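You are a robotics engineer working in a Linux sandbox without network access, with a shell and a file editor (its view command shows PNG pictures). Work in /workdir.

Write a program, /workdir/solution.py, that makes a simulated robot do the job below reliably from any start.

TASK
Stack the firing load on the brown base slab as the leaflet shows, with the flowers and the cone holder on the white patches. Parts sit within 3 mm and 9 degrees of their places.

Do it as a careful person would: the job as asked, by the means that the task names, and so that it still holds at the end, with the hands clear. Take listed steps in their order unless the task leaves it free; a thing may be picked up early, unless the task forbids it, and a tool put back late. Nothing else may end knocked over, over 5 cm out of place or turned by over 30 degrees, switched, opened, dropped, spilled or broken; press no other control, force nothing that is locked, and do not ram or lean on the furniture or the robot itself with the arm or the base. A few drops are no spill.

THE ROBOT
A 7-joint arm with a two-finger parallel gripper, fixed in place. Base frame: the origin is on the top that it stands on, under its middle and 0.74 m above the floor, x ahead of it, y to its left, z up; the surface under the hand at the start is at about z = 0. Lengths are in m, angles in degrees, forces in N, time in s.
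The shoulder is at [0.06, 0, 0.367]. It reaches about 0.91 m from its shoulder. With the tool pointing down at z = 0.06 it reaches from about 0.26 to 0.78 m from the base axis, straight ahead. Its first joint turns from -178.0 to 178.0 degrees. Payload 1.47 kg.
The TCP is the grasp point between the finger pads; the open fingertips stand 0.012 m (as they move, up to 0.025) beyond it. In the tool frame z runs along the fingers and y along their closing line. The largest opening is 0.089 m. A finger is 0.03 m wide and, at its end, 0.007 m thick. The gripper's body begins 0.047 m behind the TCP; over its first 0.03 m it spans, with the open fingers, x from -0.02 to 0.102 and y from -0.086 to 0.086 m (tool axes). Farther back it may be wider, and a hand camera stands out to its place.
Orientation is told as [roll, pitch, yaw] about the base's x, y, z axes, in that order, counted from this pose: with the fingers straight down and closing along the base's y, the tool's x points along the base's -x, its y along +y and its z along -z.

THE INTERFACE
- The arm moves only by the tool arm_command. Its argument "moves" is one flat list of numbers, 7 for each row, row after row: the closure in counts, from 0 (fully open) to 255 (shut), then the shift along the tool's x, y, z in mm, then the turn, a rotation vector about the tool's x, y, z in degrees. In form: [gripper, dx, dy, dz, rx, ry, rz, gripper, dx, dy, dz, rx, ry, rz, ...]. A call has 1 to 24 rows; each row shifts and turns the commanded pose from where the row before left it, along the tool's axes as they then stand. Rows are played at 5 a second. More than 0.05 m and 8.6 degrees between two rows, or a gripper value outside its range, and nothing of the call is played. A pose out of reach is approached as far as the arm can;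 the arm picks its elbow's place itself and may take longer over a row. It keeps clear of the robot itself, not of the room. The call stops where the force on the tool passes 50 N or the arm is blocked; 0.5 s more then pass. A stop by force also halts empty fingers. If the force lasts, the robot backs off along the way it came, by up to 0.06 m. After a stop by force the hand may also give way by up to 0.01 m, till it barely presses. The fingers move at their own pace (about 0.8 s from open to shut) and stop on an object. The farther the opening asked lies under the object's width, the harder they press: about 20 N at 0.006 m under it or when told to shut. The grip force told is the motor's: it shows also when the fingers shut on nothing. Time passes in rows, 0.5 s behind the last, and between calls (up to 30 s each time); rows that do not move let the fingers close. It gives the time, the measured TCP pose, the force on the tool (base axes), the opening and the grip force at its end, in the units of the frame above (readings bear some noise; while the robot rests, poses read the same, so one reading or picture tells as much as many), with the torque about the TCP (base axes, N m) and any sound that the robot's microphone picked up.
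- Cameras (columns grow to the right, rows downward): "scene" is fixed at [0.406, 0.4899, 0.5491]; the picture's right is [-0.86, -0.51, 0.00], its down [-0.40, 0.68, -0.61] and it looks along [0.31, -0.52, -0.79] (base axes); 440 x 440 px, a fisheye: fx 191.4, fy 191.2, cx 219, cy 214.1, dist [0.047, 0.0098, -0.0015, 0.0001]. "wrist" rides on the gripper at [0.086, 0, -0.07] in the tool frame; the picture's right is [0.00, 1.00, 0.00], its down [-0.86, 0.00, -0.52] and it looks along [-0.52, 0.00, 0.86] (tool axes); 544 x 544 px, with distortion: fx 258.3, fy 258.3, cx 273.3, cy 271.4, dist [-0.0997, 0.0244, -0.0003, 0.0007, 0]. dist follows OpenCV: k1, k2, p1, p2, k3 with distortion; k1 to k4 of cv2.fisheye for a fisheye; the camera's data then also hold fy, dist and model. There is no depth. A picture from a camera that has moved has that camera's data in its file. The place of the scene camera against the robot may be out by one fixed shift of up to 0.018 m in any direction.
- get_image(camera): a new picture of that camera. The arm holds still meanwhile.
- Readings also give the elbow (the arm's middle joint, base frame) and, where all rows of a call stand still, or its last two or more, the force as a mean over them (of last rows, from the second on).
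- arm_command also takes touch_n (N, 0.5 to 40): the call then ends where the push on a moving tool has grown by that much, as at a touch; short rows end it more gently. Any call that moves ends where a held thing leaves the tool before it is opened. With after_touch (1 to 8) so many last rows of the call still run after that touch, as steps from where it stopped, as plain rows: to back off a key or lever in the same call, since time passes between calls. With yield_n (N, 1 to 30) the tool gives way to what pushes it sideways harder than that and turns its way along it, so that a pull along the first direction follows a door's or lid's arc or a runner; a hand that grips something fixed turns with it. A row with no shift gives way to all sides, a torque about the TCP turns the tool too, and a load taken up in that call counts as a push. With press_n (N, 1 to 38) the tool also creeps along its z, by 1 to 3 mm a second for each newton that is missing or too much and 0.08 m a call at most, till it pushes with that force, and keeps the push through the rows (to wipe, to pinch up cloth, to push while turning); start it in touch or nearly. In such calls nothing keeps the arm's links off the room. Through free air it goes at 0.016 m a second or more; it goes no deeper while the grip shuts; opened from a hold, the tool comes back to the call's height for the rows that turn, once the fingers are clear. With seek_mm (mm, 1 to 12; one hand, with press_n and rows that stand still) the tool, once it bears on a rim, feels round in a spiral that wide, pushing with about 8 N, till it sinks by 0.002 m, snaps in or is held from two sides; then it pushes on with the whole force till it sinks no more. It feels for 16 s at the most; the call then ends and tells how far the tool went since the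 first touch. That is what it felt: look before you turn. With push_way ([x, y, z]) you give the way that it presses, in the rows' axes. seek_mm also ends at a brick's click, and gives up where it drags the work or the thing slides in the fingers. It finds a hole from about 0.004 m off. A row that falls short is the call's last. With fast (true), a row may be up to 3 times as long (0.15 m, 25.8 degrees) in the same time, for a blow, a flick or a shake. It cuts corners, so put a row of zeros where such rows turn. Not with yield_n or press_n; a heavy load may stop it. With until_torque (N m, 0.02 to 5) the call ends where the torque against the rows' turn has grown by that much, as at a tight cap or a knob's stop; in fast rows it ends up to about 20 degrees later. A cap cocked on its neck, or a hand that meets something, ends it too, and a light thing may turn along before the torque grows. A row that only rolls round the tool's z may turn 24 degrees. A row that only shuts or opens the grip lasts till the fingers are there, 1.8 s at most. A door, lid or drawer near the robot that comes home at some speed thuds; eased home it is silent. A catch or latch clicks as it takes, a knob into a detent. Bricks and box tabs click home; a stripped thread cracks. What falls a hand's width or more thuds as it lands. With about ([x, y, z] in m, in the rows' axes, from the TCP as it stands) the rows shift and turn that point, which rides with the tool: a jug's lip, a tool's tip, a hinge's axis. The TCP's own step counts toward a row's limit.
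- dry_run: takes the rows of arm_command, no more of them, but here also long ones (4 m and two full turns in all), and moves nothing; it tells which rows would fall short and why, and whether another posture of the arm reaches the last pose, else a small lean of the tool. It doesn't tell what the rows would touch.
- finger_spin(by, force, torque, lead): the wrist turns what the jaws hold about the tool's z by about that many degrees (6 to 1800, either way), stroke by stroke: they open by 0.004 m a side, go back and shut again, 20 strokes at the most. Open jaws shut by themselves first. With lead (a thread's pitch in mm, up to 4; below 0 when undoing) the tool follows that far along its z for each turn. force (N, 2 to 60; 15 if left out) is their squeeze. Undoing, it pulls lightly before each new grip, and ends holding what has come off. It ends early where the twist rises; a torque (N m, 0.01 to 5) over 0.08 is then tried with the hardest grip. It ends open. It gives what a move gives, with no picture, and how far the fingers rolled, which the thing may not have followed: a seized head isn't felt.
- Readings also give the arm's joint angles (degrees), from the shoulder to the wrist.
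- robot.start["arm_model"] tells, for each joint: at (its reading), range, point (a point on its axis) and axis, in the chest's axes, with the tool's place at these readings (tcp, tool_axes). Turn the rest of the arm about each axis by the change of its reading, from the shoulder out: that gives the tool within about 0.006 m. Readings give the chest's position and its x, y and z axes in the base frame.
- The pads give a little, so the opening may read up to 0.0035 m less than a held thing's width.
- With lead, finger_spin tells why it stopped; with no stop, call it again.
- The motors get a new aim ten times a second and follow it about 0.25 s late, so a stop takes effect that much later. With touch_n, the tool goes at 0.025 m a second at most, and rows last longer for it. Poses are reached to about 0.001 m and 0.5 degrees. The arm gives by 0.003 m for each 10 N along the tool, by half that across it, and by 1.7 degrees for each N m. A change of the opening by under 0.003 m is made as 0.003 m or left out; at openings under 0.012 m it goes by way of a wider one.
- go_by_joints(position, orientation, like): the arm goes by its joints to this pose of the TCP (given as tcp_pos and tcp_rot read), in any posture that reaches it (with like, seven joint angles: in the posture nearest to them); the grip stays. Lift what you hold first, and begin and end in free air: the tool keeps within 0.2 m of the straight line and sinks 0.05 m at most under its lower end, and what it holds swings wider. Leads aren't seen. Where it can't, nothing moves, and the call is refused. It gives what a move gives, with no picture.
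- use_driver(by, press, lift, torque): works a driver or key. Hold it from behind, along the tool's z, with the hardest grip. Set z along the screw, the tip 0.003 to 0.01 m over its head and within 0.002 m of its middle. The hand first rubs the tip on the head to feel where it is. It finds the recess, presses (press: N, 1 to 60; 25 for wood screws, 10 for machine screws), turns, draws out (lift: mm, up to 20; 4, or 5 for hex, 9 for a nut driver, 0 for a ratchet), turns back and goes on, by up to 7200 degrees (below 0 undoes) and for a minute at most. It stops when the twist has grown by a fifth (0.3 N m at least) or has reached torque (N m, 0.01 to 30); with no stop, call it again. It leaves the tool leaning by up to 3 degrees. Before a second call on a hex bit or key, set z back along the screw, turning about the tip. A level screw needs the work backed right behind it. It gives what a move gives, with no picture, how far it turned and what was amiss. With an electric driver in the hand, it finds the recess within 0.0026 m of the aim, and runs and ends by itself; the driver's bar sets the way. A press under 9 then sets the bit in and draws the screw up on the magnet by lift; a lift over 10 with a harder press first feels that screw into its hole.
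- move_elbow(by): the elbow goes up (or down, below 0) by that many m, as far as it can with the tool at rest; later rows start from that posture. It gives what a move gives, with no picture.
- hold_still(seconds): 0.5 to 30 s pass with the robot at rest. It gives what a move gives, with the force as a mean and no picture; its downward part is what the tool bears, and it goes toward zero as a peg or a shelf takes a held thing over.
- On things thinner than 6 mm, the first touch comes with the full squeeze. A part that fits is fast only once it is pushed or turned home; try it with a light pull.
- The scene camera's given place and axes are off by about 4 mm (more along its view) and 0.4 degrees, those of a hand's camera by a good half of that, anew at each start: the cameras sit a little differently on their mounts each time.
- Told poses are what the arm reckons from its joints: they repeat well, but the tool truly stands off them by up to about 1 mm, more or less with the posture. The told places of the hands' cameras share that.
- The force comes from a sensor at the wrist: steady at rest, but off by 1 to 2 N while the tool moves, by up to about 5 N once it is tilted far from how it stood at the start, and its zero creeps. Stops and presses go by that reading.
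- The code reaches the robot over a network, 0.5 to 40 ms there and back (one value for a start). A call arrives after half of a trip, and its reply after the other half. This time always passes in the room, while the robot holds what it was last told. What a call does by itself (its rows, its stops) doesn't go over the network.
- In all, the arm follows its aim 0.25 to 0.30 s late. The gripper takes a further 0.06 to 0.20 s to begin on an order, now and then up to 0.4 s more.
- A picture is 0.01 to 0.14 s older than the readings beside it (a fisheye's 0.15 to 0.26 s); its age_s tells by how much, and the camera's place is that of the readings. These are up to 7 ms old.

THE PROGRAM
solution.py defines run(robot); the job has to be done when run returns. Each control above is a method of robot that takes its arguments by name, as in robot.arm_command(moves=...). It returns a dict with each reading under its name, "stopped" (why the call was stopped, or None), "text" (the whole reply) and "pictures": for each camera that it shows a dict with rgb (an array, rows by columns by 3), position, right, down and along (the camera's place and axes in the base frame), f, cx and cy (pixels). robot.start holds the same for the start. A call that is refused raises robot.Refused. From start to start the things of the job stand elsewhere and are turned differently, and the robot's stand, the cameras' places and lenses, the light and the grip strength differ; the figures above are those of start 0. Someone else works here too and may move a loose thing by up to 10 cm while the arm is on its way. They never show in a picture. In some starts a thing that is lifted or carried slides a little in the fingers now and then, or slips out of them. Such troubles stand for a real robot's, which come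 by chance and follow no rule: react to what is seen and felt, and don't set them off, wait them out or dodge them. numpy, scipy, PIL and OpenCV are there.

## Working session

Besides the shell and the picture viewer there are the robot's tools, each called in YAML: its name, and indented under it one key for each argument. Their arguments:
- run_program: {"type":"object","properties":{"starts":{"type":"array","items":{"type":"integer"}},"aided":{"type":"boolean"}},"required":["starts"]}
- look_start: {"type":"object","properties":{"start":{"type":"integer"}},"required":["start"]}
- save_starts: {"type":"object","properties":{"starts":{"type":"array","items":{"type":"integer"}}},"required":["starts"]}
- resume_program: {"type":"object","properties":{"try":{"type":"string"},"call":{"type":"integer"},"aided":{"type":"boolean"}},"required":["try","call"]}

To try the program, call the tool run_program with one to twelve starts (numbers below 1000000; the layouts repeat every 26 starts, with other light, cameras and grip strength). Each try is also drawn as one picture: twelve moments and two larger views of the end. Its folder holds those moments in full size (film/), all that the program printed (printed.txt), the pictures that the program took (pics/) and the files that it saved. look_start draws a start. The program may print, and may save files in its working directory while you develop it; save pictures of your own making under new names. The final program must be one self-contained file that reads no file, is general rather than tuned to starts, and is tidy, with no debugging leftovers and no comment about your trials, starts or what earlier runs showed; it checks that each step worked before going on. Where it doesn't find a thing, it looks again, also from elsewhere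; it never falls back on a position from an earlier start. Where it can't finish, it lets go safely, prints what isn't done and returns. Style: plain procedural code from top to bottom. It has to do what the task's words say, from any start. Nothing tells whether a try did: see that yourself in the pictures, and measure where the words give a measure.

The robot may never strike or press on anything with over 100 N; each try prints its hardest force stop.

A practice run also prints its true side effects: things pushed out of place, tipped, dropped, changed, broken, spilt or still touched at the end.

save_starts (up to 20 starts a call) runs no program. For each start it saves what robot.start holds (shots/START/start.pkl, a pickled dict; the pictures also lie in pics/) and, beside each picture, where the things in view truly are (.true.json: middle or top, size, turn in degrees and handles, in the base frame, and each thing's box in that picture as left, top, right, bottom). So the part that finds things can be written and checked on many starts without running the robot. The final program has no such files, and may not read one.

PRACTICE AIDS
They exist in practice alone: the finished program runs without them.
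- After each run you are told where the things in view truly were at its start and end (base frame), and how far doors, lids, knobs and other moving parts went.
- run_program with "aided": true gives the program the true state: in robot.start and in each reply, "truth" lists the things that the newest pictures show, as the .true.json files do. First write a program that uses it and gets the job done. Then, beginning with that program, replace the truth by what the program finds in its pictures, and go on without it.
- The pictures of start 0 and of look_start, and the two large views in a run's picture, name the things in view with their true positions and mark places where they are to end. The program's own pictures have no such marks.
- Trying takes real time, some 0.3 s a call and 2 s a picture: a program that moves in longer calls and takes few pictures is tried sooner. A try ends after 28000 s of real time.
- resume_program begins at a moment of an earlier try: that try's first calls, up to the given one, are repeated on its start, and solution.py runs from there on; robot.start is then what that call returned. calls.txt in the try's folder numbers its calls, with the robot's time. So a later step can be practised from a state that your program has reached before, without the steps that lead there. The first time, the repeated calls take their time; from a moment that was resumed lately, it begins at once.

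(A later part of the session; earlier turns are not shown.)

run_program:
  starts: [0]
  aided: true

```text
start 0: the program ran to its end; ended at 19 s after 26 calls; force stops 0; side effects: none; picture: runs/004_start0/film.png
truly, at the start (base frame, m): kiln base slab middle [0.562, -0.016, 0.026], turned -43.0 degrees; tall kiln prop middle [0.482, -0.117, 0.056], turned -102.0 degrees; tall kiln prop middle [0.348, 0.187, 0.056], turned 81.0 degrees; tall kiln prop middle [0.295, 0.234, 0.056], turned -99.0 degrees; kiln shelf board middle [0.791, -0.1, 0.029], turned 135.0 degrees; short kiln prop middle [0.282, 0.081, 0.047], turned -109.0 degrees; short kiln prop middle [0.387, 0.404, 0.047], turned -93.0 degrees; short kiln prop middle [0.259, 0.141, 0.047], turned -28.0 degrees; kiln shelf board middle [0.674, -0.217, 0.029], turned 135.0 degrees; unfired rose middle [0.389, 0.227, 0.03], turned 135.0 degrees; unfired dahlia middle [0.308, 0.326, 0.028], turned 4.0 degrees; unfired peony middle [0.577, 0.199, 0.03], turned -107.0 degrees; cone holder middle [0.633, 0.096, 0.02], turned 135.0 degrees; green firing cone middle [0.408, 0.324, 0.041], turned 135.0 degrees; white firing cone middle [0.507, 0.225, 0.041], turned 135.0 degrees; blue firing cone middle [0.458, 0.274, 0.041], turned 135.0 degrees
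truly, at the end (base frame, m): kiln base slab middle [0.562, -0.016, 0.026], turned -43.0 degrees; tall kiln prop middle [0.482, -0.117, 0.056], turned -102.0 degrees; tall kiln prop middle [0.348, 0.187, 0.056], turned 81.0 degrees; tall kiln prop middle [0.295, 0.234, 0.056], turned -99.0 degrees; kiln shelf board middle [0.791, -0.1, 0.029], turned 135.0 degrees; short kiln prop middle [0.282, 0.081, 0.047], turned -109.0 degrees; short kiln prop middle [0.387, 0.404, 0.047], turned -93.0 degrees; short kiln prop middle [0.259, 0.141, 0.047], turned -28.0 degrees; kiln shelf board middle [0.674, -0.217, 0.029], turned 135.0 degrees; unfired rose middle [0.389, 0.227, 0.03], turned 135.0 degrees; unfired dahlia middle [0.308, 0.326, 0.028], turned 4.0 degrees; unfired peony middle [0.577, 0.199, 0.03], turned -107.0 degrees; cone holder middle [0.633, 0.096, 0.02], turned 135.0 degrees; green firing cone middle [0.408, 0.324, 0.041], turned 135.0 degrees; blue firing cone middle [0.458, 0.274, 0.041], turned 135.0 degrees; kiln ware board middle [0.555, 0.018, 0.012], turned 135.0 degrees
[] 1.20969557762146
snap ['stopped', 'text', 'taken', 'truth', 'pictures'] taken 0.5642015933990479
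go [0.457  0.2726 0.2   ] clock: 16.0 | tcp_pos: [0.458, 0.2735, 0.2009] | tcp_rot: [0.0, 0.2, 44.9] | ft_force: [-0.2, 0.1, -0.2] | wrist_torque: [-0.01, -0.02, -0.01] | width: 0.0887 | finger_force: 0.0 | joint angles: [-76.7, -91.4, 77.3, 116.9, 85.3, 102.0, 121.3] | elbow: [0.042, 0.2971, 0.3711] | joints allow a turn about the tool's z of: [50.0, -300.0] | chest position: [0.0001, 0.0001, 0.367] | chest axes: [[1.0, 0.0001, 0.0], [-0.0001, 1.0, 0.0], [0.0, 0.0, 1.0]] ['stopped', 'text', 'clock', 'tcp_pos', 'tcp_rot', 'ft_force', 'wrist_torque', 'width', 'finger_force', 'joint angles', 'elbow', "joints allow a turn about the tool's z of", 'chest position', 'chest axes', 'truth', 'pictures'] [] 1.657745122909546
snap ['stopped', 'text', 'taken', 'truth', 'pictures'] taken 0.6898119449615479
go [0.457  0.2726 0.12  ] clock: 17.0 | tcp_pos: [0.4573, 0.2724, 0.1199] | tcp_rot: [0.1, 0.2, 44.8] | ft_force: [-0.3, 0.0, -0.1] | wrist_torque: [0.01, -0.05, 0.0] | width: 0.0887 | finger_force: 0.2 | joint angles: [-74.9, -96.6, 86.7, 119.0, 94.1, 96.3, 121.7] | elbow: [0.0351, 0.2951, 0.336] | joints allow a turn about the tool's z of: [50.0, -300.0] | chest position: [0.0001, 0.0001, 0.367] | chest axes: [[1.0, 0.0, 0.0], [0.0, 1.0, 0.0], [0.0, 0.0, 1.0]] ['stopped', 'text', 'clock', 'tcp_pos', 'tcp_rot', 'ft_force', 'wrist_torque', 'width', 'finger_force', 'joint angles', 'elbow', "joints allow a turn about the tool's z of", 'chest position', 'chest axes', 'truth', 'pictures'] [] 0.7652778625488281
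snap ['stopped', 'text', 'taken', 'truth', 'pictures'] taken 0.7939407825469971
go [0.3227 0.2089 0.14  ] clock: 19.4 | tcp_pos: [0.3222, 0.2078, 0.1397] | tcp_rot: [0.0, -0.4, 45.0] | ft_force: [-0.4, -0.4, -0.4] | wrist_torque: [0.06, -0.04, -0.01] | width: 0.0887 | finger_force: 0.0 | joint angles: [-44.5, -30.4, 90.2, 153.1, 52.9, 39.4, 135.3] | elbow: [-0.0088, 0.141, 0.6202] | joints allow a turn about the tool's z of: [0.0, -340.0] | chest position: [0.0001, 0.0001, 0.367] | chest axes: [[1.0, 0.0, 0.0], [0.0, 1.0, 0.0], [0.0, 0.0, 1.0]] ['stopped', 'text', 'clock', 'tcp_pos', 'tcp_rot', 'ft_force', 'wrist_torque', 'width', 'finger_force', 'joint angles', 'elbow', "joints allow a turn about the tool's z of", 'chest position', 'chest axes', 'truth', 'pictures'] [] 1.628361463546753
snap ['stopped', 'text', 'taken', 'truth', 'pictures'] taken 0.5725753307342529
```

```bash
cd /workdir; ls -R runs/004_start0; cat runs/004_start0/printed.txt | cut -c1-520 | head -30; cat runs/004_start0/calls.txt | cut -c1-200 | head
```

```text
runs/004_start0:
calls.txt
film
film.png
log.pkl
pics
printed.txt
solution.py

runs/004_start0/film:
00_0s.png
01_0s.png
02_6s.png
03_6s.png
04_6s.png
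05_12s.png
06_12s.png
07_17s.png
08_17s.png
09_17s.png
10_19s.png
11_19s.png

runs/004_start0/pics:
000_scene.json
000_scene.png
000_wrist.json
000_wrist.png
004_wrist.json
004_wrist.png
006_wrist.json
006_wrist.png
009_wrist.json
009_wrist.png
011_wrist.json
011_wrist.png
013_wrist.json
013_wrist.png
015_wrist.json
015_wrist.png
017_wrist.json
017_wrist.png
020_wrist.json
020_wrist.png
022_wrist.json
022_wrist.png
024_wrist.json
024_wrist.png
027_wrist.json
027_wrist.png
029_wrist.json
029_wrist.png
/workdir/runs/004_start0 ['.link', 'solution.py', 'printed.txt', 'pics'] ['Refused', 'start']
dict_keys(['stopped', 'text', 'clock', 'tcp_pos', 'tcp_rot', 'ft_force', 'wrist_torque', 'width', 'finger_force', 'joint angles', 'elbow', 'chest position', 'chest axes', 'truth', 'pictures', 'arm_model'])
go [ 0.46  -0.045  0.36 ] clock: 1.0 | tcp_pos: [0.4601, -0.0446, 0.3598] | tcp_rot: [-0.1, 0.0, 0.0] | ft_force: [-0.6, -0.3, -0.4] | wrist_torque: [0.04, -0.09, -0.01] | width: 0.0887 | finger_force: 0.0 | joint angles: [-92.2, -48.9, 64.1, 122.8, 42.7, 85.5, 137.2] | elbow: [0.1151, 0.204, 0.5769] | joints allow a turn about the tool's z of: [50.0, -340.0] | chest position: [0.0001, 0.0001, 0.367] | chest axes: [[1.0, 0.0, 0.0], [0.0, 1.0, 0.0], [0.0, 0.0, 1.0]] ['stopped', 'text', 'clock', 'tcp_pos', 'tcp_rot',
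go [0.4499 0.0534 0.33  ] clock: 3.3 | tcp_pos: [0.4508, 0.0416, 0.3337] | tcp_rot: [0.0, 0.0, -53.5] | ft_force: [0.0, -0.2, 0.0] | wrist_torque: [0.03, 0.01, 0.0] | width: 0.0887 | finger_force: 0.0 | joint angles: [-128.4, -115.7, 32.8, 121.8, 86.5, 150.7, 175.4] | elbow: [0.2579, 0.204, 0.2801] | out of reach, approached as far as the arm can: row 8 (row 8: joint 2, 7 at its end (1 is at the shoulder); short by 0.012 m and 7.0 degrees) | joints allow a turn about the tool's z of: [0.0, -350.0] | chest position:
go [ 0.4499 -0.0174  0.25  ] clock: 4.1 | tcp_pos: [0.45, 0.0406, 0.3337] | tcp_rot: [0.0, 0.3, -53.9] | ft_force: [-0.1, -0.2, 0.1] | wrist_torque: [0.03, -0.02, 0.0] | width: 0.0887 | finger_force: 0.1 | joint angles: [-128.5, -115.6, 33.0, 121.8, 86.3, 150.7, 175.5] | elbow: [0.259, 0.204, 0.2801] | out of reach, approached as far as the arm can: row 1 (row 1: joint 2, 7 at its end (1 is at the shoulder); short by 0.009 m and 7.0 degrees) | joints allow a turn about the tool's z of: [0.0, -350.0] | chest positio
snap ['stopped', 'text', 'taken', 'truth', 'pictures'] taken 0.7099428176879883
go [ 0.4287 -0.0386  0.2   ] clock: 4.9 | tcp_pos: [0.449, 0.04, 0.3336] | tcp_rot: [0.0, 0.2, -53.9] | ft_force: [-0.3, 0.1, 0.0] | wrist_torque: [-0.02, -0.04, 0.0] | width: 0.0887 | finger_force: 0.0 | joint angles: [-128.5, -115.6, 33.0, 122.0, 86.1, 150.7, 175.2] | elbow: [0.259, 0.204, 0.2801] | out of reach, approached as far as the arm can: row 1 (row 1: joint 2, 7 at its end (1 is at the shoulder); short by 0.013 m and 7.0 degrees) | joints allow a turn about the tool's z of: [0.0, -360.0] | chest position
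snap ['stopped', 'text', 'taken', 'truth', 'pictures'] taken 0.6586356163024902
go [ 0.4994 -0.1093  0.2   ] clock: 5.8 | tcp_pos: [0.4488, 0.0387, 0.3335] | tcp_rot: [-0.5, 0.3, -54.4] | ft_force: [-0.3, -0.1, -0.1] | wrist_torque: [0.01, -0.04, -0.01] | width: 0.0887 | finger_force: 0.1 | joint angles: [-128.6, -115.5, 33.1, 121.6, 85.6, 150.7, 175.3] | elbow: [0.2589, 0.203, 0.2801] | out of reach, approached as far as the arm can: row 1 (row 1: joint 2, 7 at its end (1 is at the shoulder); short by 0.018 m and 7.0 degrees) | joints allow a turn about the tool's z of: [0.0, -360.0] | chest 
snap ['stopped', 'text', 'taken', 'truth', 'pictures'] taken 0.8663020133972168
go [ 0.5206 -0.0174  0.25  ] clock: 6.6 | tcp_pos: [0.4502, 0.036, 0.3311] | tcp_rot: [-0.5, 0.3, -54.4] | ft_force: [-0.2, 0.1, 0.2] | wrist_torque: [-0.01, -0.02, 0.0] | width: 0.0887 | finger_force: 0.0 | joint angles: [-128.8, -115.7, 33.5, 121.7, 86.0, 150.4, 175.3] | elbow: [0.26, 0.2031, 0.2789] | out of reach, approached as far as the arm can: row 1 (row 1: joint 2, 7 at its end (1 is at the shoulder); short by 0.038 m and 2.0 degrees) | joints allow a turn about the tool's z of: [0.0, -360.0] | chest posit
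snap ['stopped', 'text', 'taken', 'truth', 'pictures'] taken 0.6312458515167236
go [0.556 0.018 0.12 ] clock: 7.5 | tcp_pos: [0.453, 0.0338, 0.3227] | tcp_rot: [-0.5, 0.3, -53.6] | ft_force: [-0.4, -0.2, -0.3] | wrist_torque: [0.03, -0.06, 0.0] | width: 0.0887 | finger_force: 0.1 | joint angles: [-126.8, -115.8, 36.1, 122.5, 86.5, 148.2, 175.5] | elbow: [0.2541, 0.2068, 0.2779] | out of reach, approached as far as the arm can: row 1 (row 1: joint 2, 7 at its end (1 is at the shoulder); short by 0.031 m and 1.0 degrees) | joints allow a turn about the tool's z of: [0.0, -350.0] | chest position
snap ['stopped', 'text', 'taken', 'truth', 'pictures'] taken 0.6055550575256348
go [0.6479 0.0675 0.08  ] clock: 8.3 | tcp_pos: [0.4549, 0.0328, 0.3208] | tcp_rot: [-0.5, 0.3, -53.1] | ft_force: [-0.5, -0.6, -0.1] | wrist_torque: [0.09, -0.07, -0.01] | width: 0.0887 | finger_force: 0.1 | joint angles: [-126.8, -116.0, 36.4, 122.5, 87.0, 148.0, 175.2] | elbow: [0.254, 0.207, 0.2769] | out of reach, approached as far as the arm can: row 1 (row 1: joint 2, 7 at its end (1 is at the shoulder); short by 0.042 m and 1.0 degrees) | joints allow a turn about the tool's z of: [0.0, -350.0] | chest posi
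snap ['stopped', 'text', 'taken', 'truth', 'pictures'] taken 0.5927083492279053
go [ 0.655  -0.1658  0.14  ] clock: 10.6 | tcp_pos: [0.6547, -0.1647, 0.139] | tcp_rot: [0.2, 0.4, -45.1] | ft_force: [-0.4, -0.6, 0.0] | wrist_torque: [0.09, -0.05, 0.0] | width: 0.0887 | finger_force: 0.0 | joint angles: [-148.1, -95.7, 81.1, 84.2, 96.8, 98.7, 173.8] | elbow: [0.336, 0.11, 0.346] | joints allow a turn about the tool's z of: [0.0, -350.0] | chest position: [0.0001, 0.0001, 0.367] | chest axes: [[1.0, -0.0001, 0.0], [0.0001, 1.0, 0.0], [0.0, 0.0, 1.0]] ['stopped', 'text', 'clock', 'tcp_pos', 'tcp_r
snap ['stopped', 'text', 'taken', 'truth', 'pictures'] taken 0.6289405822753906
go [ 0.6741 -0.2175  0.07  ] clock: 11.7 | tcp_pos: [0.6745, -0.2184, 0.0706] | tcp_rot: [0.1, -10.0, -45.0] | ft_force: [-0.4, 0.2, 0.3] | wrist_torque: [-0.02, -0.05, -0.01] | width: 0.0887 | finger_force: 0.0 | joint angles: [-149.4, -98.5, 90.9, 84.1, 99.9, 78.4, 171.2] | elbow: [0.3362, 0.102, 0.3231] | joints allow a turn about the tool's z of: [0.0, -350.0] | chest position: [0.0001, 0.0001, 0.367] | chest axes: [[1.0, 0.0, 0.0], [0.0, 1.0, 0.0], [0.0, 0.0, 1.0]] ['stopped', 'text', 'clock', 'tcp_pos', 'tcp_
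snap ['stopped', 'text', 'taken', 'truth', 'pictures'] taken 0.9270894527435303
go [ 0.6055 -0.0739  0.2   ] clock: 13.5 | tcp_pos: [0.6045, -0.0732, 0.1984] | tcp_rot: [-0.3, -0.3, 0.1] | ft_force: [-0.3, -0.3, 0.1] | wrist_torque: [0.04, -0.03, 0.0] | width: 0.0887 | finger_force: 0.0 | joint angles: [-127.9, -87.4, 80.9, 102.1, 85.5, 97.9, 129.4] | elbow: [0.2799, 0.199, 0.389] | joints allow a turn about the tool's z of: [40.0, -340.0] | chest position: [0.0001, 0.0001, 0.367] | chest axes: [[1.0, 0.0001, 0.0], [-0.0001, 1.0, 0.0], [0.0, 0.0, 1.0]] ['stopped', 'text', 'clock', 'tcp_pos', '
snap ['stopped', 'text', 'taken', 'truth', 'pictures'] taken 0.5642015933990479
go [0.457  0.2726 0.2   ] clock: 16.0 | tcp_pos: [0.458, 0.2735, 0.2009] | tcp_rot: [0.0, 0.2, 44.9] | ft_force: [-0.2, 0.1, -0.2] | wrist_torque: [-0.01, -0.02, -0.01] | width: 0.0887 | finger_force: 0.0 | joint angles: [-76.7, -91.4, 77.3, 116.9, 85.3, 102.0, 121.3] | elbow: [0.042, 0.2971, 0.3711] | joints allow a turn about the tool's z of: [50.0, -300.0] | chest position: [0.0001, 0.0001, 0.367] | chest axes: [[1.0, 0.0001, 0.0], [-0.0001, 1.0, 0.0], [0.0, 0.0, 1.0]] ['stopped', 'text', 'clock', 'tcp_pos', 'tc
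snap ['stopped', 'text', 'taken', 'truth', 'pictures'] taken 0.6898119449615479
go [0.457  0.2726 0.12  ] clock: 17.0 | tcp_pos: [0.4573, 0.2724, 0.1199] | tcp_rot: [0.1, 0.2, 44.8] | ft_force: [-0.3, 0.0, -0.1] | wrist_torque: [0.01, -0.05, 0.0] | width: 0.0887 | finger_force: 0.2 | joint angles: [-74.9, -96.6, 86.7, 119.0, 94.1, 96.3, 121.7] | elbow: [0.0351, 0.2951, 0.336] | joints allow a turn about the tool's z of: [50.0, -300.0] | chest position: [0.0001, 0.0001, 0.367] | chest axes: [[1.0, 0.0, 0.0], [0.0, 1.0, 0.0], [0.0, 0.0, 1.0]] ['stopped', 'text', 'clock', 'tcp_pos', 'tcp_rot', 'f
snap ['stopped', 'text', 'taken', 'truth', 'pictures'] taken 0.7939407825469971
go [0.3227 0.2089 0.14  ] clock: 19.4 | tcp_pos: [0.3222, 0.2078, 0.1397] | tcp_rot: [0.0, -0.4, 45.0] | ft_force: [-0.4, -0.4, -0.4] | wrist_torque: [0.06, -0.04, -0.01] | width: 0.0887 | finger_force: 0.0 | joint angles: [-44.5, -30.4, 90.2, 153.1, 52.9, 39.4, 135.3] | elbow: [-0.0088, 0.141, 0.6202] | joints allow a turn about the tool's z of: [0.0, -340.0] | chest position: [0.0001, 0.0001, 0.367] | chest axes: [[1.0, 0.0, 0.0], [0.0, 1.0, 0.0], [0.0, 0.0, 1.0]] ['stopped', 'text', 'clock', 'tcp_pos', 'tcp_rot'
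snap ['stopped', 'text', 'taken', 'truth', 'pictures'] taken 0.5725753307342529
1 1.0 s arm_command
2 3.3 s arm_command
3 4.1 s arm_command
4 4.1 s get_image
5 4.9 s arm_command
6 5.0 s get_image
7 5.8 s arm_command
8 5.8 s get_image
9 6.6 s arm_command
10 6.7 s get_image
```

View /workdir/runs/004_start0/film.png

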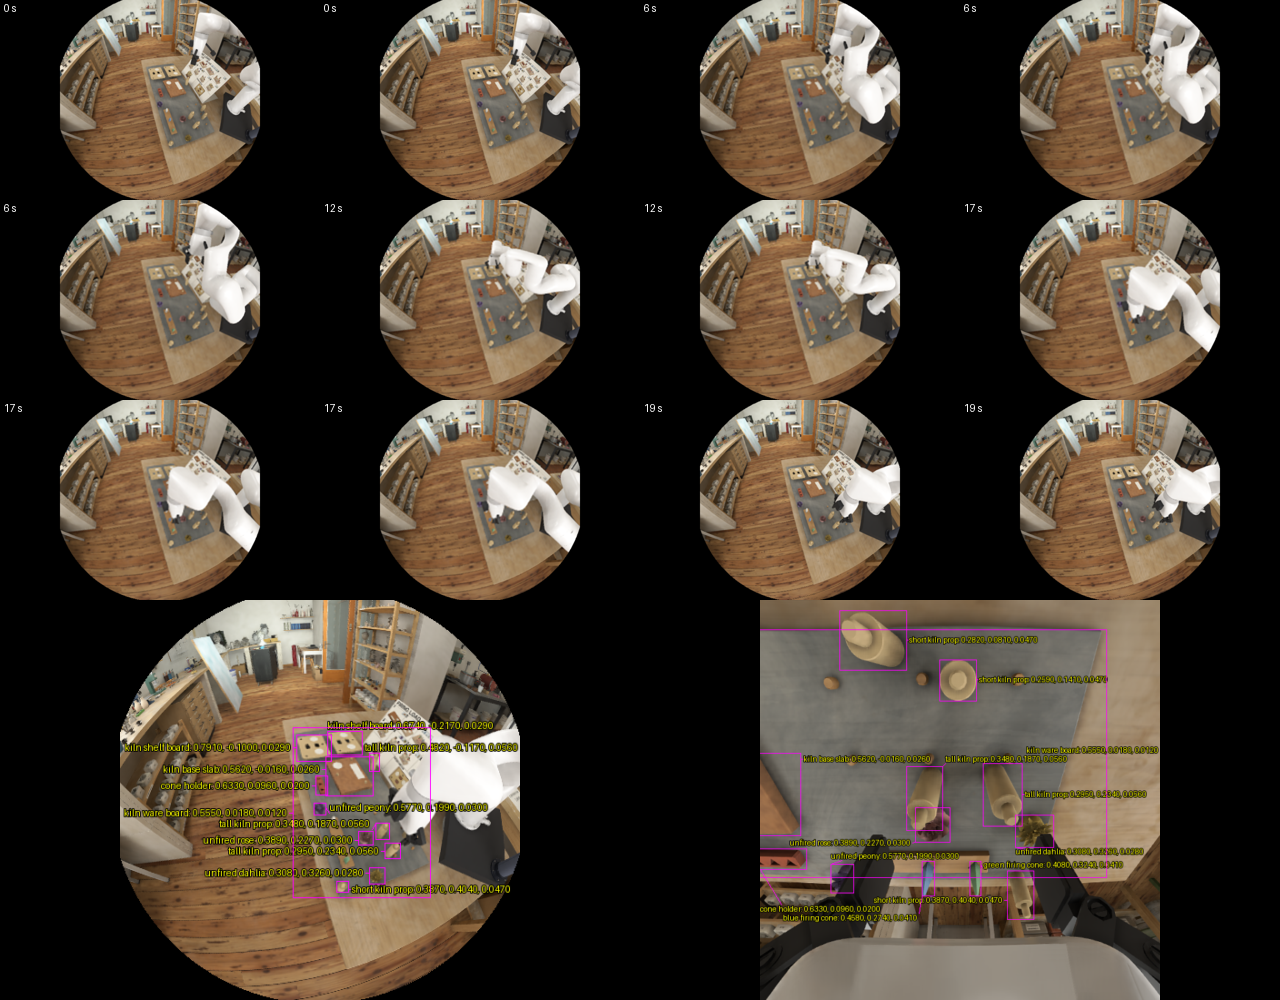

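```bash
cd /workdir; cat > dev/mont.py <<'E'
import sys,cv2,numpy as np,os
def mont(files,out,cols=3,size=544,labels=None):
    ims=[]
    for i,f in enumerate(files):
        im=cv2.imread(f) if isinstance(f,str) else f
        if size: im=cv2.resize(im,(size,size*im.shape[0]//im.shape[1]),interpolation=cv2.INTER_CUBIC if size>im.shape[1] else cv2.INTER_AREA)
        im=im.copy()
        lab=labels[i] if labels else (os.path.basename(f)[:12] if isinstance(f,str) else str(i))
        cv2.putText(im,lab,(5,20),0,0.6,(0,255,255),2); ims.append(im)
    H=max(i.shape[0] for i in ims);W=max(i.shape[1] for i in ims)
    ims=[cv2.copyMakeBorder(i,0,H-i.shape[0],0,W-i.shape[1],0) for i in ims]
    while len(ims)%cols: ims.append(ims[0]*0)
    cv2.imwrite(out,np.vstack([np.hstack(ims[i:i+cols]) for i in range(0,len(ims),cols)]))
if __name__=='__main__':
    mont(sys.argv[4:],sys.argv[1],int(sys.argv[2]),int(sys.argv[3]))
E
python3 dev/mont.py /tmp/m.png 2 800 runs/004_start0/pics/0{17,20,27,29}_wrist.png; python3 -c "
import pickle
l=pickle.load(open('runs/004_start0/log.pkl','rb'))
print(l[-1]['truth']); print(l[-1]['taken'])"; ls -la runs/004_start0/.link
```

```text
[{'name': 'kiln base slab', 'centre': [0.562, -0.016, 0.026], 'size': [0.19, 0.14, 0.027], 'yaw': -43.0, 'tilt': 0, 'foot_top_z': [0.012, 0.039]}, {'name': 'tall kiln prop', 'centre': [0.482, -0.117, 0.056], 'size': [0.025, 0.025, 0.088], 'yaw': -102.0, 'tilt': 0, 'foot_top_z': [0.012, 0.1]}, {'name': 'tall kiln prop', 'centre': [0.348, 0.187, 0.056], 'size': [0.025, 0.025, 0.088], 'yaw': 81.0, 'tilt': 0, 'foot_top_z': [0.012, 0.1]}, {'name': 'tall kiln prop', 'centre': [0.295, 0.234, 0.056], 'size': [0.025, 0.025, 0.088], 'yaw': -99.0, 'tilt': 0, 'foot_top_z': [0.012, 0.1]}, {'name': 'kiln shelf board', 'centre':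 [0.791, -0.1, 0.029], 'size': [0.18, 0.134, 0.009], 'yaw': 135.0, 'tilt': 0, 'foot_top_z': [0.024, 0.033]}, {'name': 'short kiln prop', 'centre': [0.282, 0.081, 0.047], 'size': [0.025, 0.025, 0.07], 'yaw': -109.0, 'tilt': 0, 'foot_top_z': [0.012, 0.082]}, {'name': 'short kiln prop', 'centre': [0.387, 0.404, 0.047], 'size': [0.025, 0.025, 0.07], 'yaw': -93.0, 'tilt': 0, 'foot_top_z': [0.012, 0.082]}, {'name': 'short kiln prop', 'centre': [0.259, 0.141, 0.047], 'size': [0.025, 0.025, 0.07], 'yaw': -28.0, 'tilt': 0, 'foot_top_z': [0.012, 0.082]}, {'name': 'kiln shelf board', 'centre': [0.674, -0.217, 0.029], 'size': [0.18, 0.134, 0.009], 'yaw': 135.0, 'tilt': 0, 'foot_top_z': [0.024, 0.033]}, {'name': 'unfired rose', 'centre': [0.389, 0.227, 0.03], 'size': [0.041, 0.045, 0.036], 'yaw': 135.0, 'tilt': 0, 'foot_top_z': [0.012, 0.048]}, {'name': 'unfired dahlia', 'centre': [0.308, 0.326, 0.028], 'size': [0.048, 0.05, 0.031], 'yaw': 4.0, 'tilt': 0, 'foot_top_z': [0.012, 0.043]}, {'name': 'unfired peony', 'centre': [0.577, 0.199, 0.03], 'size': [0.045, 0.044, 0.036], 'yaw': -107.0, 'tilt': 0, 'foot_top_z': [0.012, 0.048]}, {'name': 'cone holder', 'centre': [0.633, 0.096, 0.02], 'size': [0.086, 0.026, 0.015], 'yaw': 135.0, 'tilt': 0, 'foot_top_z': [0.012, 0.027]}, {'name': 'green firing cone', 'centre': [0.408, 0.324, 0.041], 'size': [0.016, 0.014, 0.058], 'yaw': 135.0, 'tilt': 0, 'foot_top_z': [0.012, 0.07]}, {'name': 'blue firing cone', 'centre': [0.458, 0.274, 0.041], 'size': [0.016, 0.014, 0.058], 'yaw': 135.0, 'tilt': 0, 'foot_top_z': [0.012, 0.07]}, {'name': 'kiln ware board', 'centre': [0.555, 0.018, 0.012], 'size': [0.84, 0.33, 0.024], 'yaw': 135.0, 'tilt': 0, 'foot_top_z': [0.0, 0.024]}]
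ls: cannot access 'runs/004_start0/.link': No such file or directory
```

View /tmp/m.png

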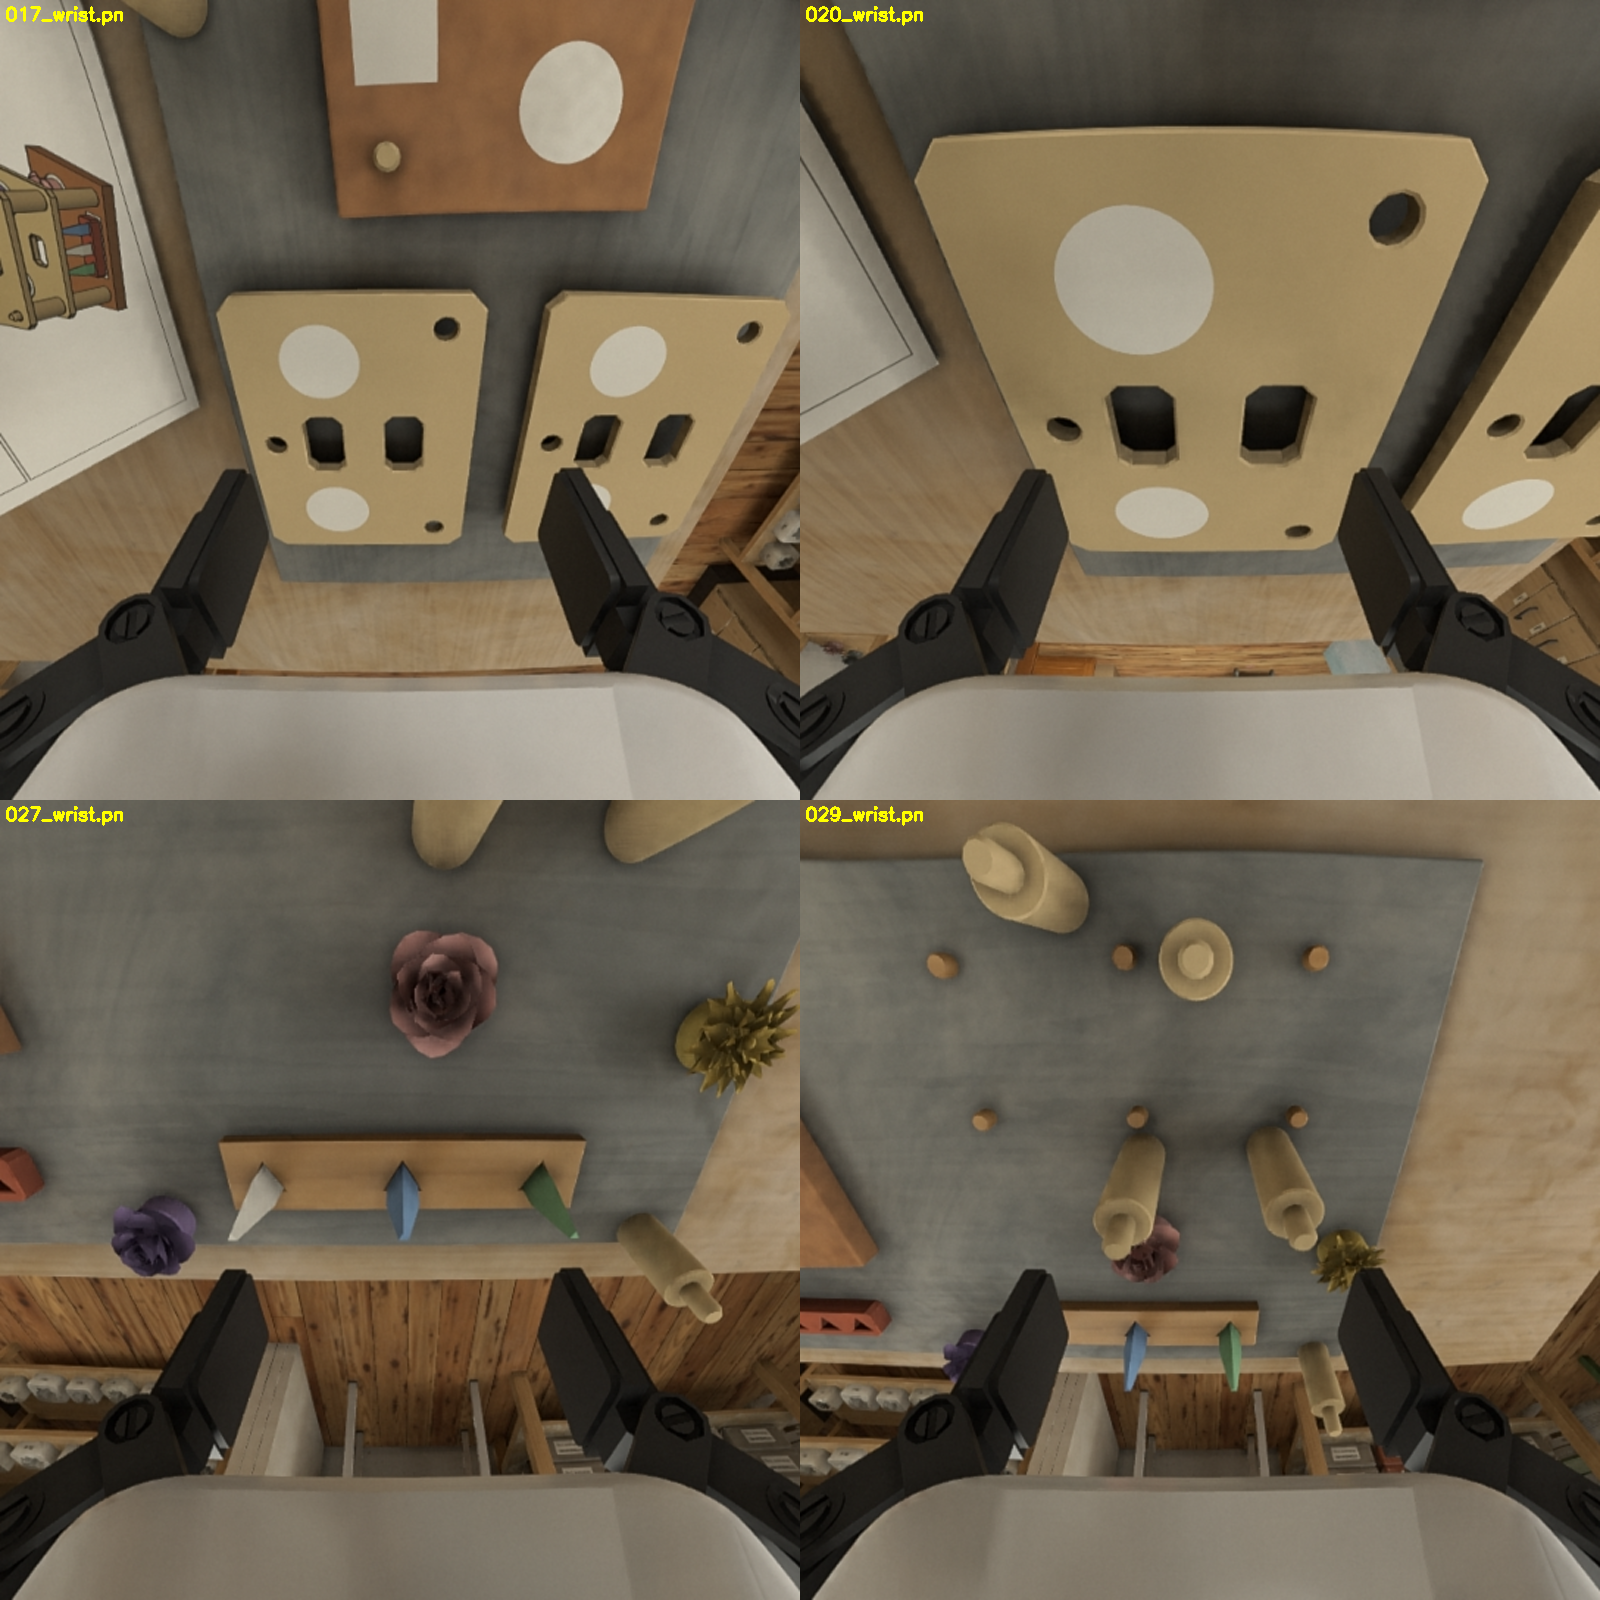

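```bash
cd /workdir; cat > /tmp/k.py <<'E'
import pickle,numpy as np
from scipy.spatial.transform import Rotation as Rot
np.set_printoptions(precision=4,suppress=True,linewidth=200)
for s in [0,1,7]:
    m=pickle.load(open(f'shots/{s}/start.pkl','rb'))['arm_model']
    P=np.array(m['point']);A=np.array(m['axis']);t=np.array(m['tcp']);R=np.array(m['tool_axes']).T
    for i in range(7):
        Q=Rot.from_rotvec(-np.radians(m['at'][i])*A[i]/np.linalg.norm(A[i])).as_matrix()
        for j in range(i+1,7):
            P[j]=P[i]+Q@(P[j]-P[i]);A[j]=Q@A[j]
        t=P[i]+Q@(t-P[i]);R=Q@R
    print(np.hstack([P,A]),t,R,m['range'])
E
python3 /tmp/k.py
```

```text
[[ 0.06    0.      0.      0.      0.      1.    ]
 [ 0.06    0.      0.      0.      1.      0.    ]
 [ 0.06   -0.      0.293  -0.     -0.      1.    ]
 [ 0.1125 -0.0001  0.293  -0.      1.      0.    ]
 [ 0.035  -0.0001  0.6356 -0.     -0.      1.    ]
 [ 0.035  -0.0001  0.6356 -0.0001  1.     -0.    ]
 [-0.041  -0.      0.7325 -0.0001 -0.      1.    ]] [-0.041   0.      0.8824] [[-1.      0.0002 -0.0001]
 [-0.0002 -1.     -0.    ]
 [-0.0001 -0.      1.    ]] [[-175.0, 175.0], [-116.0, 118.0], [-175.0, 175.0], [-3.0, 181.0], [-175.0, 175.0], [-95.0, 178.0], [-175.0, 175.0]]
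[[ 0.06    0.      0.      0.      0.      1.    ]
 [ 0.06    0.      0.      0.      1.      0.    ]
 [ 0.06    0.      0.2931 -0.0001  0.      1.    ]
 [ 0.1125  0.      0.293  -0.      1.     -0.    ]
 [ 0.0349 -0.      0.6356 -0.0001  0.      1.    ]
 [ 0.0349 -0.      0.6356  0.      1.     -0.0001]
 [-0.0411  0.      0.7325 -0.0003  0.0001  1.    ]] [-0.0412  0.0001  0.8823] [[-1.     -0.0001 -0.0003]
 [ 0.0001 -1.      0.0001]
 [-0.0003  0.0001  1.    ]] [[-175.0, 175.0], [-116.0, 118.0], [-175.0, 175.0], [-3.0, 181.0], [-175.0, 175.0], [-95.0, 178.0], [-175.0, 175.0]]
[[ 0.06    0.      0.      0.      0.      1.    ]
 [ 0.06    0.      0.      0.      1.      0.    ]
 [ 0.06    0.      0.2931  0.     -0.0001  1.    ]
 [ 0.1125 -0.      0.2931 -0.0001  0.9999  0.    ]
 [ 0.035   0.      0.6356  0.0001  0.      1.    ]
 [ 0.035   0.      0.6356 -0.0001  1.     -0.    ]
 [-0.0409 -0.      0.7326  0.0001  0.0001  1.    ]] [-0.0409 -0.0001  0.8824] [[-1.      0.0003  0.0001]
 [-0.0003 -1.      0.0001]
 [ 0.0001  0.0001  1.    ]] [[-175.0, 175.0], [-116.0, 118.0], [-175.0, 175.0], [-3.0, 181.0], [-175.0, 175.0], [-95.0, 178.0], [-175.0, 175.0]]
```

```bash
cd /workdir; cat > dev/kin.py <<'E'
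import numpy as np
from scipy.spatial.transform import Rotation as Rot
R0=np.diag([-1.,1,-1])
OFF=np.array([[0.06,0,0.367],[0,0,0],[0,0,0.293],[0.0525,0,0],[-0.0775,0,0.3425],[0,0,0],[-0.076,0,0.097]])
LIM=np.radians([[-175.0, 175.0], [-116.0, 118.0], [-175.0, 175.0], [-3.0, 181.0], [-175.0, 175.0], [-95.0, 178.0], [-175.0, 175.0]])
def rz(a):
    a=np.asarray(a,float);c,s=np.cos(a),np.sin(a);o,z=np.ones_like(a),np.zeros_like(a)
    return np.stack([c,-s,z,s,c,z,z,z,o],-1).reshape(a.shape+(3,3))
def ry(a):
    a=np.asarray(a,float);c,s=np.cos(a),np.sin(a);o,z=np.ones_like(a),np.zeros_like(a)
    return np.stack([c,z,s,z,o,z,-s,z,c],-1).reshape(a.shape+(3,3))
def rx(a):
    a=np.asarray(a,float);c,s=np.cos(a),np.sin(a);o,z=np.ones_like(a),np.zeros_like(a)
    return np.stack([o,z,z,z,c,-s,z,s,c],-1).reshape(a.shape+(3,3))
def fk(q):
    q=np.atleast_2d(q);n=len(q);p=np.zeros((n,3));R=np.tile(np.eye(3),(n,1,1));P=[];A=[]
    for i in range(7):
        p=p+R@OFF[i];P.append(p);A.append(R[:,:,1 if i%2 else 2])
        R=R@(ry if i%2 else rz)(q[:,i])
    return p+0.15*R[:,:,2],R@np.diag([-1.,-1,1]),np.stack(P,1),np.stack(A,1)
def ik(p,R,q=None,it=60):
    p=np.atleast_2d(p);R=R.reshape(-1,3,3);n=len(p)
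    if q is None:
        az=np.arctan2(p[:,1],p[:,0]-0.06);yaw=np.arctan2(-R[:,0,1],R[:,1,1])
        q=np.tile([0,0.6,0,1.4,0,1.1,0.],(n,1));q[:,0]=az;q[:,6]=(az-yaw)%(2*np.pi)-np.pi
    q=np.array(q,float).reshape(n,7)
    for k in range(it):
        t,Rc,P,A=fk(q)
        e=np.hstack([p-t,0.3*Rot.from_matrix(R@Rc.transpose(0,2,1)).as_rotvec()])
        J=np.concatenate([np.cross(A,t[:,None]-P),0.3*A],2).transpose(0,2,1)
        Ji=J.transpose(0,2,1)@np.linalg.inv(J@J.transpose(0,2,1)+(1e-3 if k<it-15 else 1e-4)*np.eye(6))
        g=np.zeros((n,7));g[:,2]=-0.3*q[:,2]*(k<it-15)
        d=(Ji@(e-(J@g[...,None])[...,0])[...,None])[...,0]+g
        d/=np.maximum(1,np.abs(d).max(1,keepdims=True)/0.3)
        q=q+d;q[:,3]=np.maximum(q[:,3],np.radians(25))
        q[:,:6]=np.clip(q[:,:6],LIM[:6,0],LIM[:6,1])
    t,Rc,P,A=fk(q)
    q[:,6]=(q[:,6]+np.pi)%(2*np.pi)-np.pi
    err=np.linalg.norm(p-t,axis=1)+0.3*np.linalg.norm(Rot.from_matrix(R@Rc.transpose(0,2,1)).as_rotvec(),axis=1)
    return q,err
def Rt(yaw,pitch=0,roll=0):
    "pitch>0: fingers lean the way the camera looks"
    return rz(np.radians(yaw))@ry(-np.radians(pitch))@rx(np.radians(roll))@R0
E
cat > /tmp/t.py <<'E'
import sys;sys.path.insert(0,'/workdir/dev')
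from kin import *
np.set_printoptions(precision=3,suppress=True,linewidth=200)
print(fk(np.radians([-93.07, -50.64, 70.4, 129.11, 47.91, 78.55, 135.21]))[:2])
for name,c in [('far',[0.861,-0.171]),('far0',[0.791,-0.1]),('near',[0.745,-0.288])]:
  for dv in (0,0.05):
   for du in (0,):
    for z in (0.045,0.09):
      a=np.radians(135);u=np.array([np.cos(a),np.sin(a)]);v=np.array([-u[1],u[0]])
      out=[]
      for t in (0,10,15,20,25,30,40,50,60):
        R=Rt(135,-t); p=np.r_[c+dv*v+du*u,z-0.02]-0.018*R[:,2]
        q,e=ik(p,R);out.append(f"{t}:{e[0]*1000:.0f}/{np.degrees(q[0,3]):.0f}")
      print(name,dv,z,out)
E
python3 /tmp/t.py
```

```text
(array([[ 0.46 , -0.044,  0.302]]), array([[[-1.   ,  0.   , -0.001],
        [ 0.   ,  1.   , -0.001],
        [ 0.001, -0.001, -1.   ]]]))
far 0 0.045 ['0:742/25', '10:454/25', '15:296/25', '20:357/25', '25:282/25', '30:196/25', '40:0/39', '50:0/45', '60:0/48']
far 0 0.09 ['0:756/25', '10:450/25', '15:281/25', '20:319/25', '25:250/25', '30:8/25', '40:0/48', '50:0/54', '60:0/56']
far 0.05 0.045 ['0:567/25', '10:368/25', '15:281/25', '20:81/25', '25:0/41', '30:0/51', '40:0/58', '50:0/60', '60:0/65']
far 0.05 0.09 ['0:565/25', '10:342/25', '15:252/25', '20:0/32', '25:0/48', '30:0/56', '40:0/64', '50:0/66', '60:0/69']
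far0 0 0.045 ['0:259/25', '10:0/48', '15:0/58', '20:0/65', '25:0/69', '30:0/72', '40:0/75', '50:0/76', '60:0/77']
far0 0 0.09 ['0:218/25', '10:0/52', '15:0/61', '20:0/68', '25:0/73', '30:0/76', '40:0/79', '50:0/81', '60:0/82']
far0 0.05 0.045 ['0:0/45', '10:0/66', '15:0/73', '20:0/78', '25:0/81', '30:0/83', '40:0/84', '50:0/95', '60:0/93']
far0 0.05 0.09 ['0:0/48', '10:0/69', '15:0/76', '20:0/81', '25:0/84', '30:0/87', '40:0/88', '50:0/91', '60:0/99']
near 0 0.045 ['0:290/25', '10:0/49', '15:0/60', '20:0/68', '25:0/73', '30:0/77', '40:0/85', '50:0/83', '60:0/72']
near 0 0.09 ['0:263/25', '10:0/52', '15:0/63', '20:0/71', '25:0/77', '30:0/81', '40:0/85', '50:0/89', '60:0/80']
near 0.05 0.045 ['0:90/25', '10:0/61', '15:0/69', '20:0/76', '25:0/81', '30:0/84', '40:0/91', '50:0/86', '60:0/83']
near 0.05 0.09 ['0:35/25', '10:0/63', '15:0/72', '20:0/79', '25:0/84', '30:0/87', '40:0/96', '50:0/92', '60:0/90']
```

```bash
cd /workdir; cat > dev/lib.py <<'E'
import os, pickle, time
from kin import *
def pose(r): return np.array(r['tcp_pos'],float), Rot.from_euler('xyz',r['tcp_rot'],degrees=True).as_matrix()@R0
def rows(p0,Ra,p1,Rb,g,step=0.045,astep=8):
    rv=Rot.from_matrix(Ra.T@Rb).as_rotvec()
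    n=max(1,int(np.ceil(max(np.linalg.norm(p1-p0)/step,np.degrees(np.linalg.norm(rv))/astep))))
    out=[];R=Ra
    for i in range(n):
        out.append([g,*(R.T@(p1-p0)/n*1000),*np.degrees(rv/n)])
        R=R@Rot.from_rotvec(rv/n).as_matrix()
    return out
class Dev:
    def __init__(s,robot):
        s.robot=robot;s.r=robot.start;s.log=[];s.g=0
        s.truth=robot.start.get('truth')
        if s.truth:
            b=[t for t in s.truth if 'shelf' in t['name']]
            if len(b)==2:
                s.yaw=b[0]['yaw'];a=np.radians(s.yaw);s.u=np.array([np.cos(a),np.sin(a),0]);s.v=np.array([-s.u[1],s.u[0],0])
                s.o=(np.array(b[0]['centre'])+b[1]['centre'])/2*[1,1,0]+0.25*s.u
    def M(s,x,y,z): return s.o+x*s.u+y*s.v+[0,0,z]
    def say(s,tag):
        print(tag,' | '.join(l for l in s.r['text'].split('\n') if not l.startswith(('chest','elbow','joints allow'))),s.r['stopped'])
    def go(s,p,R=None,g=None,step=0.045,**kw):
        if g is not None: s.g=g
        p0,Ra=pose(s.r); R=Ra if R is None else R
        rr=rows(p0,Ra,np.array(p,float),R,s.g,step)
        for i in range(0,len(rr),24):
            s.r=s.robot.arm_command(moves=[float(x) for r in rr[i:i+24] for x in r],**kw)
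        s.say(f'go {np.round(p,4)}')
    def rel(s,d,**kw): s.go(pose(s.r)[0]+d,**kw)
    def grip(s,g):
        s.g=g;s.r=s.robot.arm_command(moves=[g,0,0,0,0,0,0]);s.say(f'grip {g}')
    def still(s,t=0.5):
        s.r=s.robot.hold_still(seconds=t);s.say('still')
    def goj(s,p,R):
        q,e=ik(np.array(p,float),R)
        try:
            s.r=s.robot.go_by_joints(position=[float(x) for x in p],orientation=[float(x) for x in Rot.from_matrix(R@R0).as_euler('xyz',degrees=True)],like=[float(x) for x in np.degrees(q[0])])
            s.say(f'goj {np.round(p,4)} {np.round(np.degrees(q[0]))} {e[0]:.4f}')
        except s.robot.Refused as ex: print('refused',ex,np.round(np.degrees(q[0])),e)
    def snap(s,cam='wrist'):
        r=s.robot.get_image(camera=cam); r['state']={k:v for k,v in s.r.items() if k not in('pictures','truth')}; s.log.append(r); s.truth=r.get('truth'); print('snap',len(s.log)-1); return r
    def find(s,name): return [t for t in s.truth if name in t['name']]
    def save(s): pickle.dump(s.log,open('log.pkl','wb'))
E
cat > solution.py <<'E'
import sys; sys.path.insert(0,'/workdir/dev')
from lib import *
def run(robot):
    d=Dev(robot); y=d.yaw
    p,R=pose(d.r)
    d.go([p[0],p[1],0.42])
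    d.goj(d.M(0.05,0.0,0.42),Rt(y+90)); d.snap()
    d.go(d.M(0.0,0.10,0.27),Rt(y+90,10)); d.snap()
    d.go(d.M(0.0,0.15,0.24),Rt(y+90,15)); d.snap()
    d.go(d.M(0.1,0.2,0.21),Rt(y+90,25)); d.snap()
    d.go(d.M(0.0,0.2,0.21),Rt(y+90,25)); d.snap()
    d.go(d.M(-0.1,0.2,0.21),Rt(y+90,25)); d.snap()
    d.go(d.M(-0.1,0.17,0.14),Rt(y+90,25)); d.snap()
    d.go(d.M(0.1,0.17,0.14),Rt(y+90,25)); d.snap()
    d.save()
E
```

```text
(no output)
```

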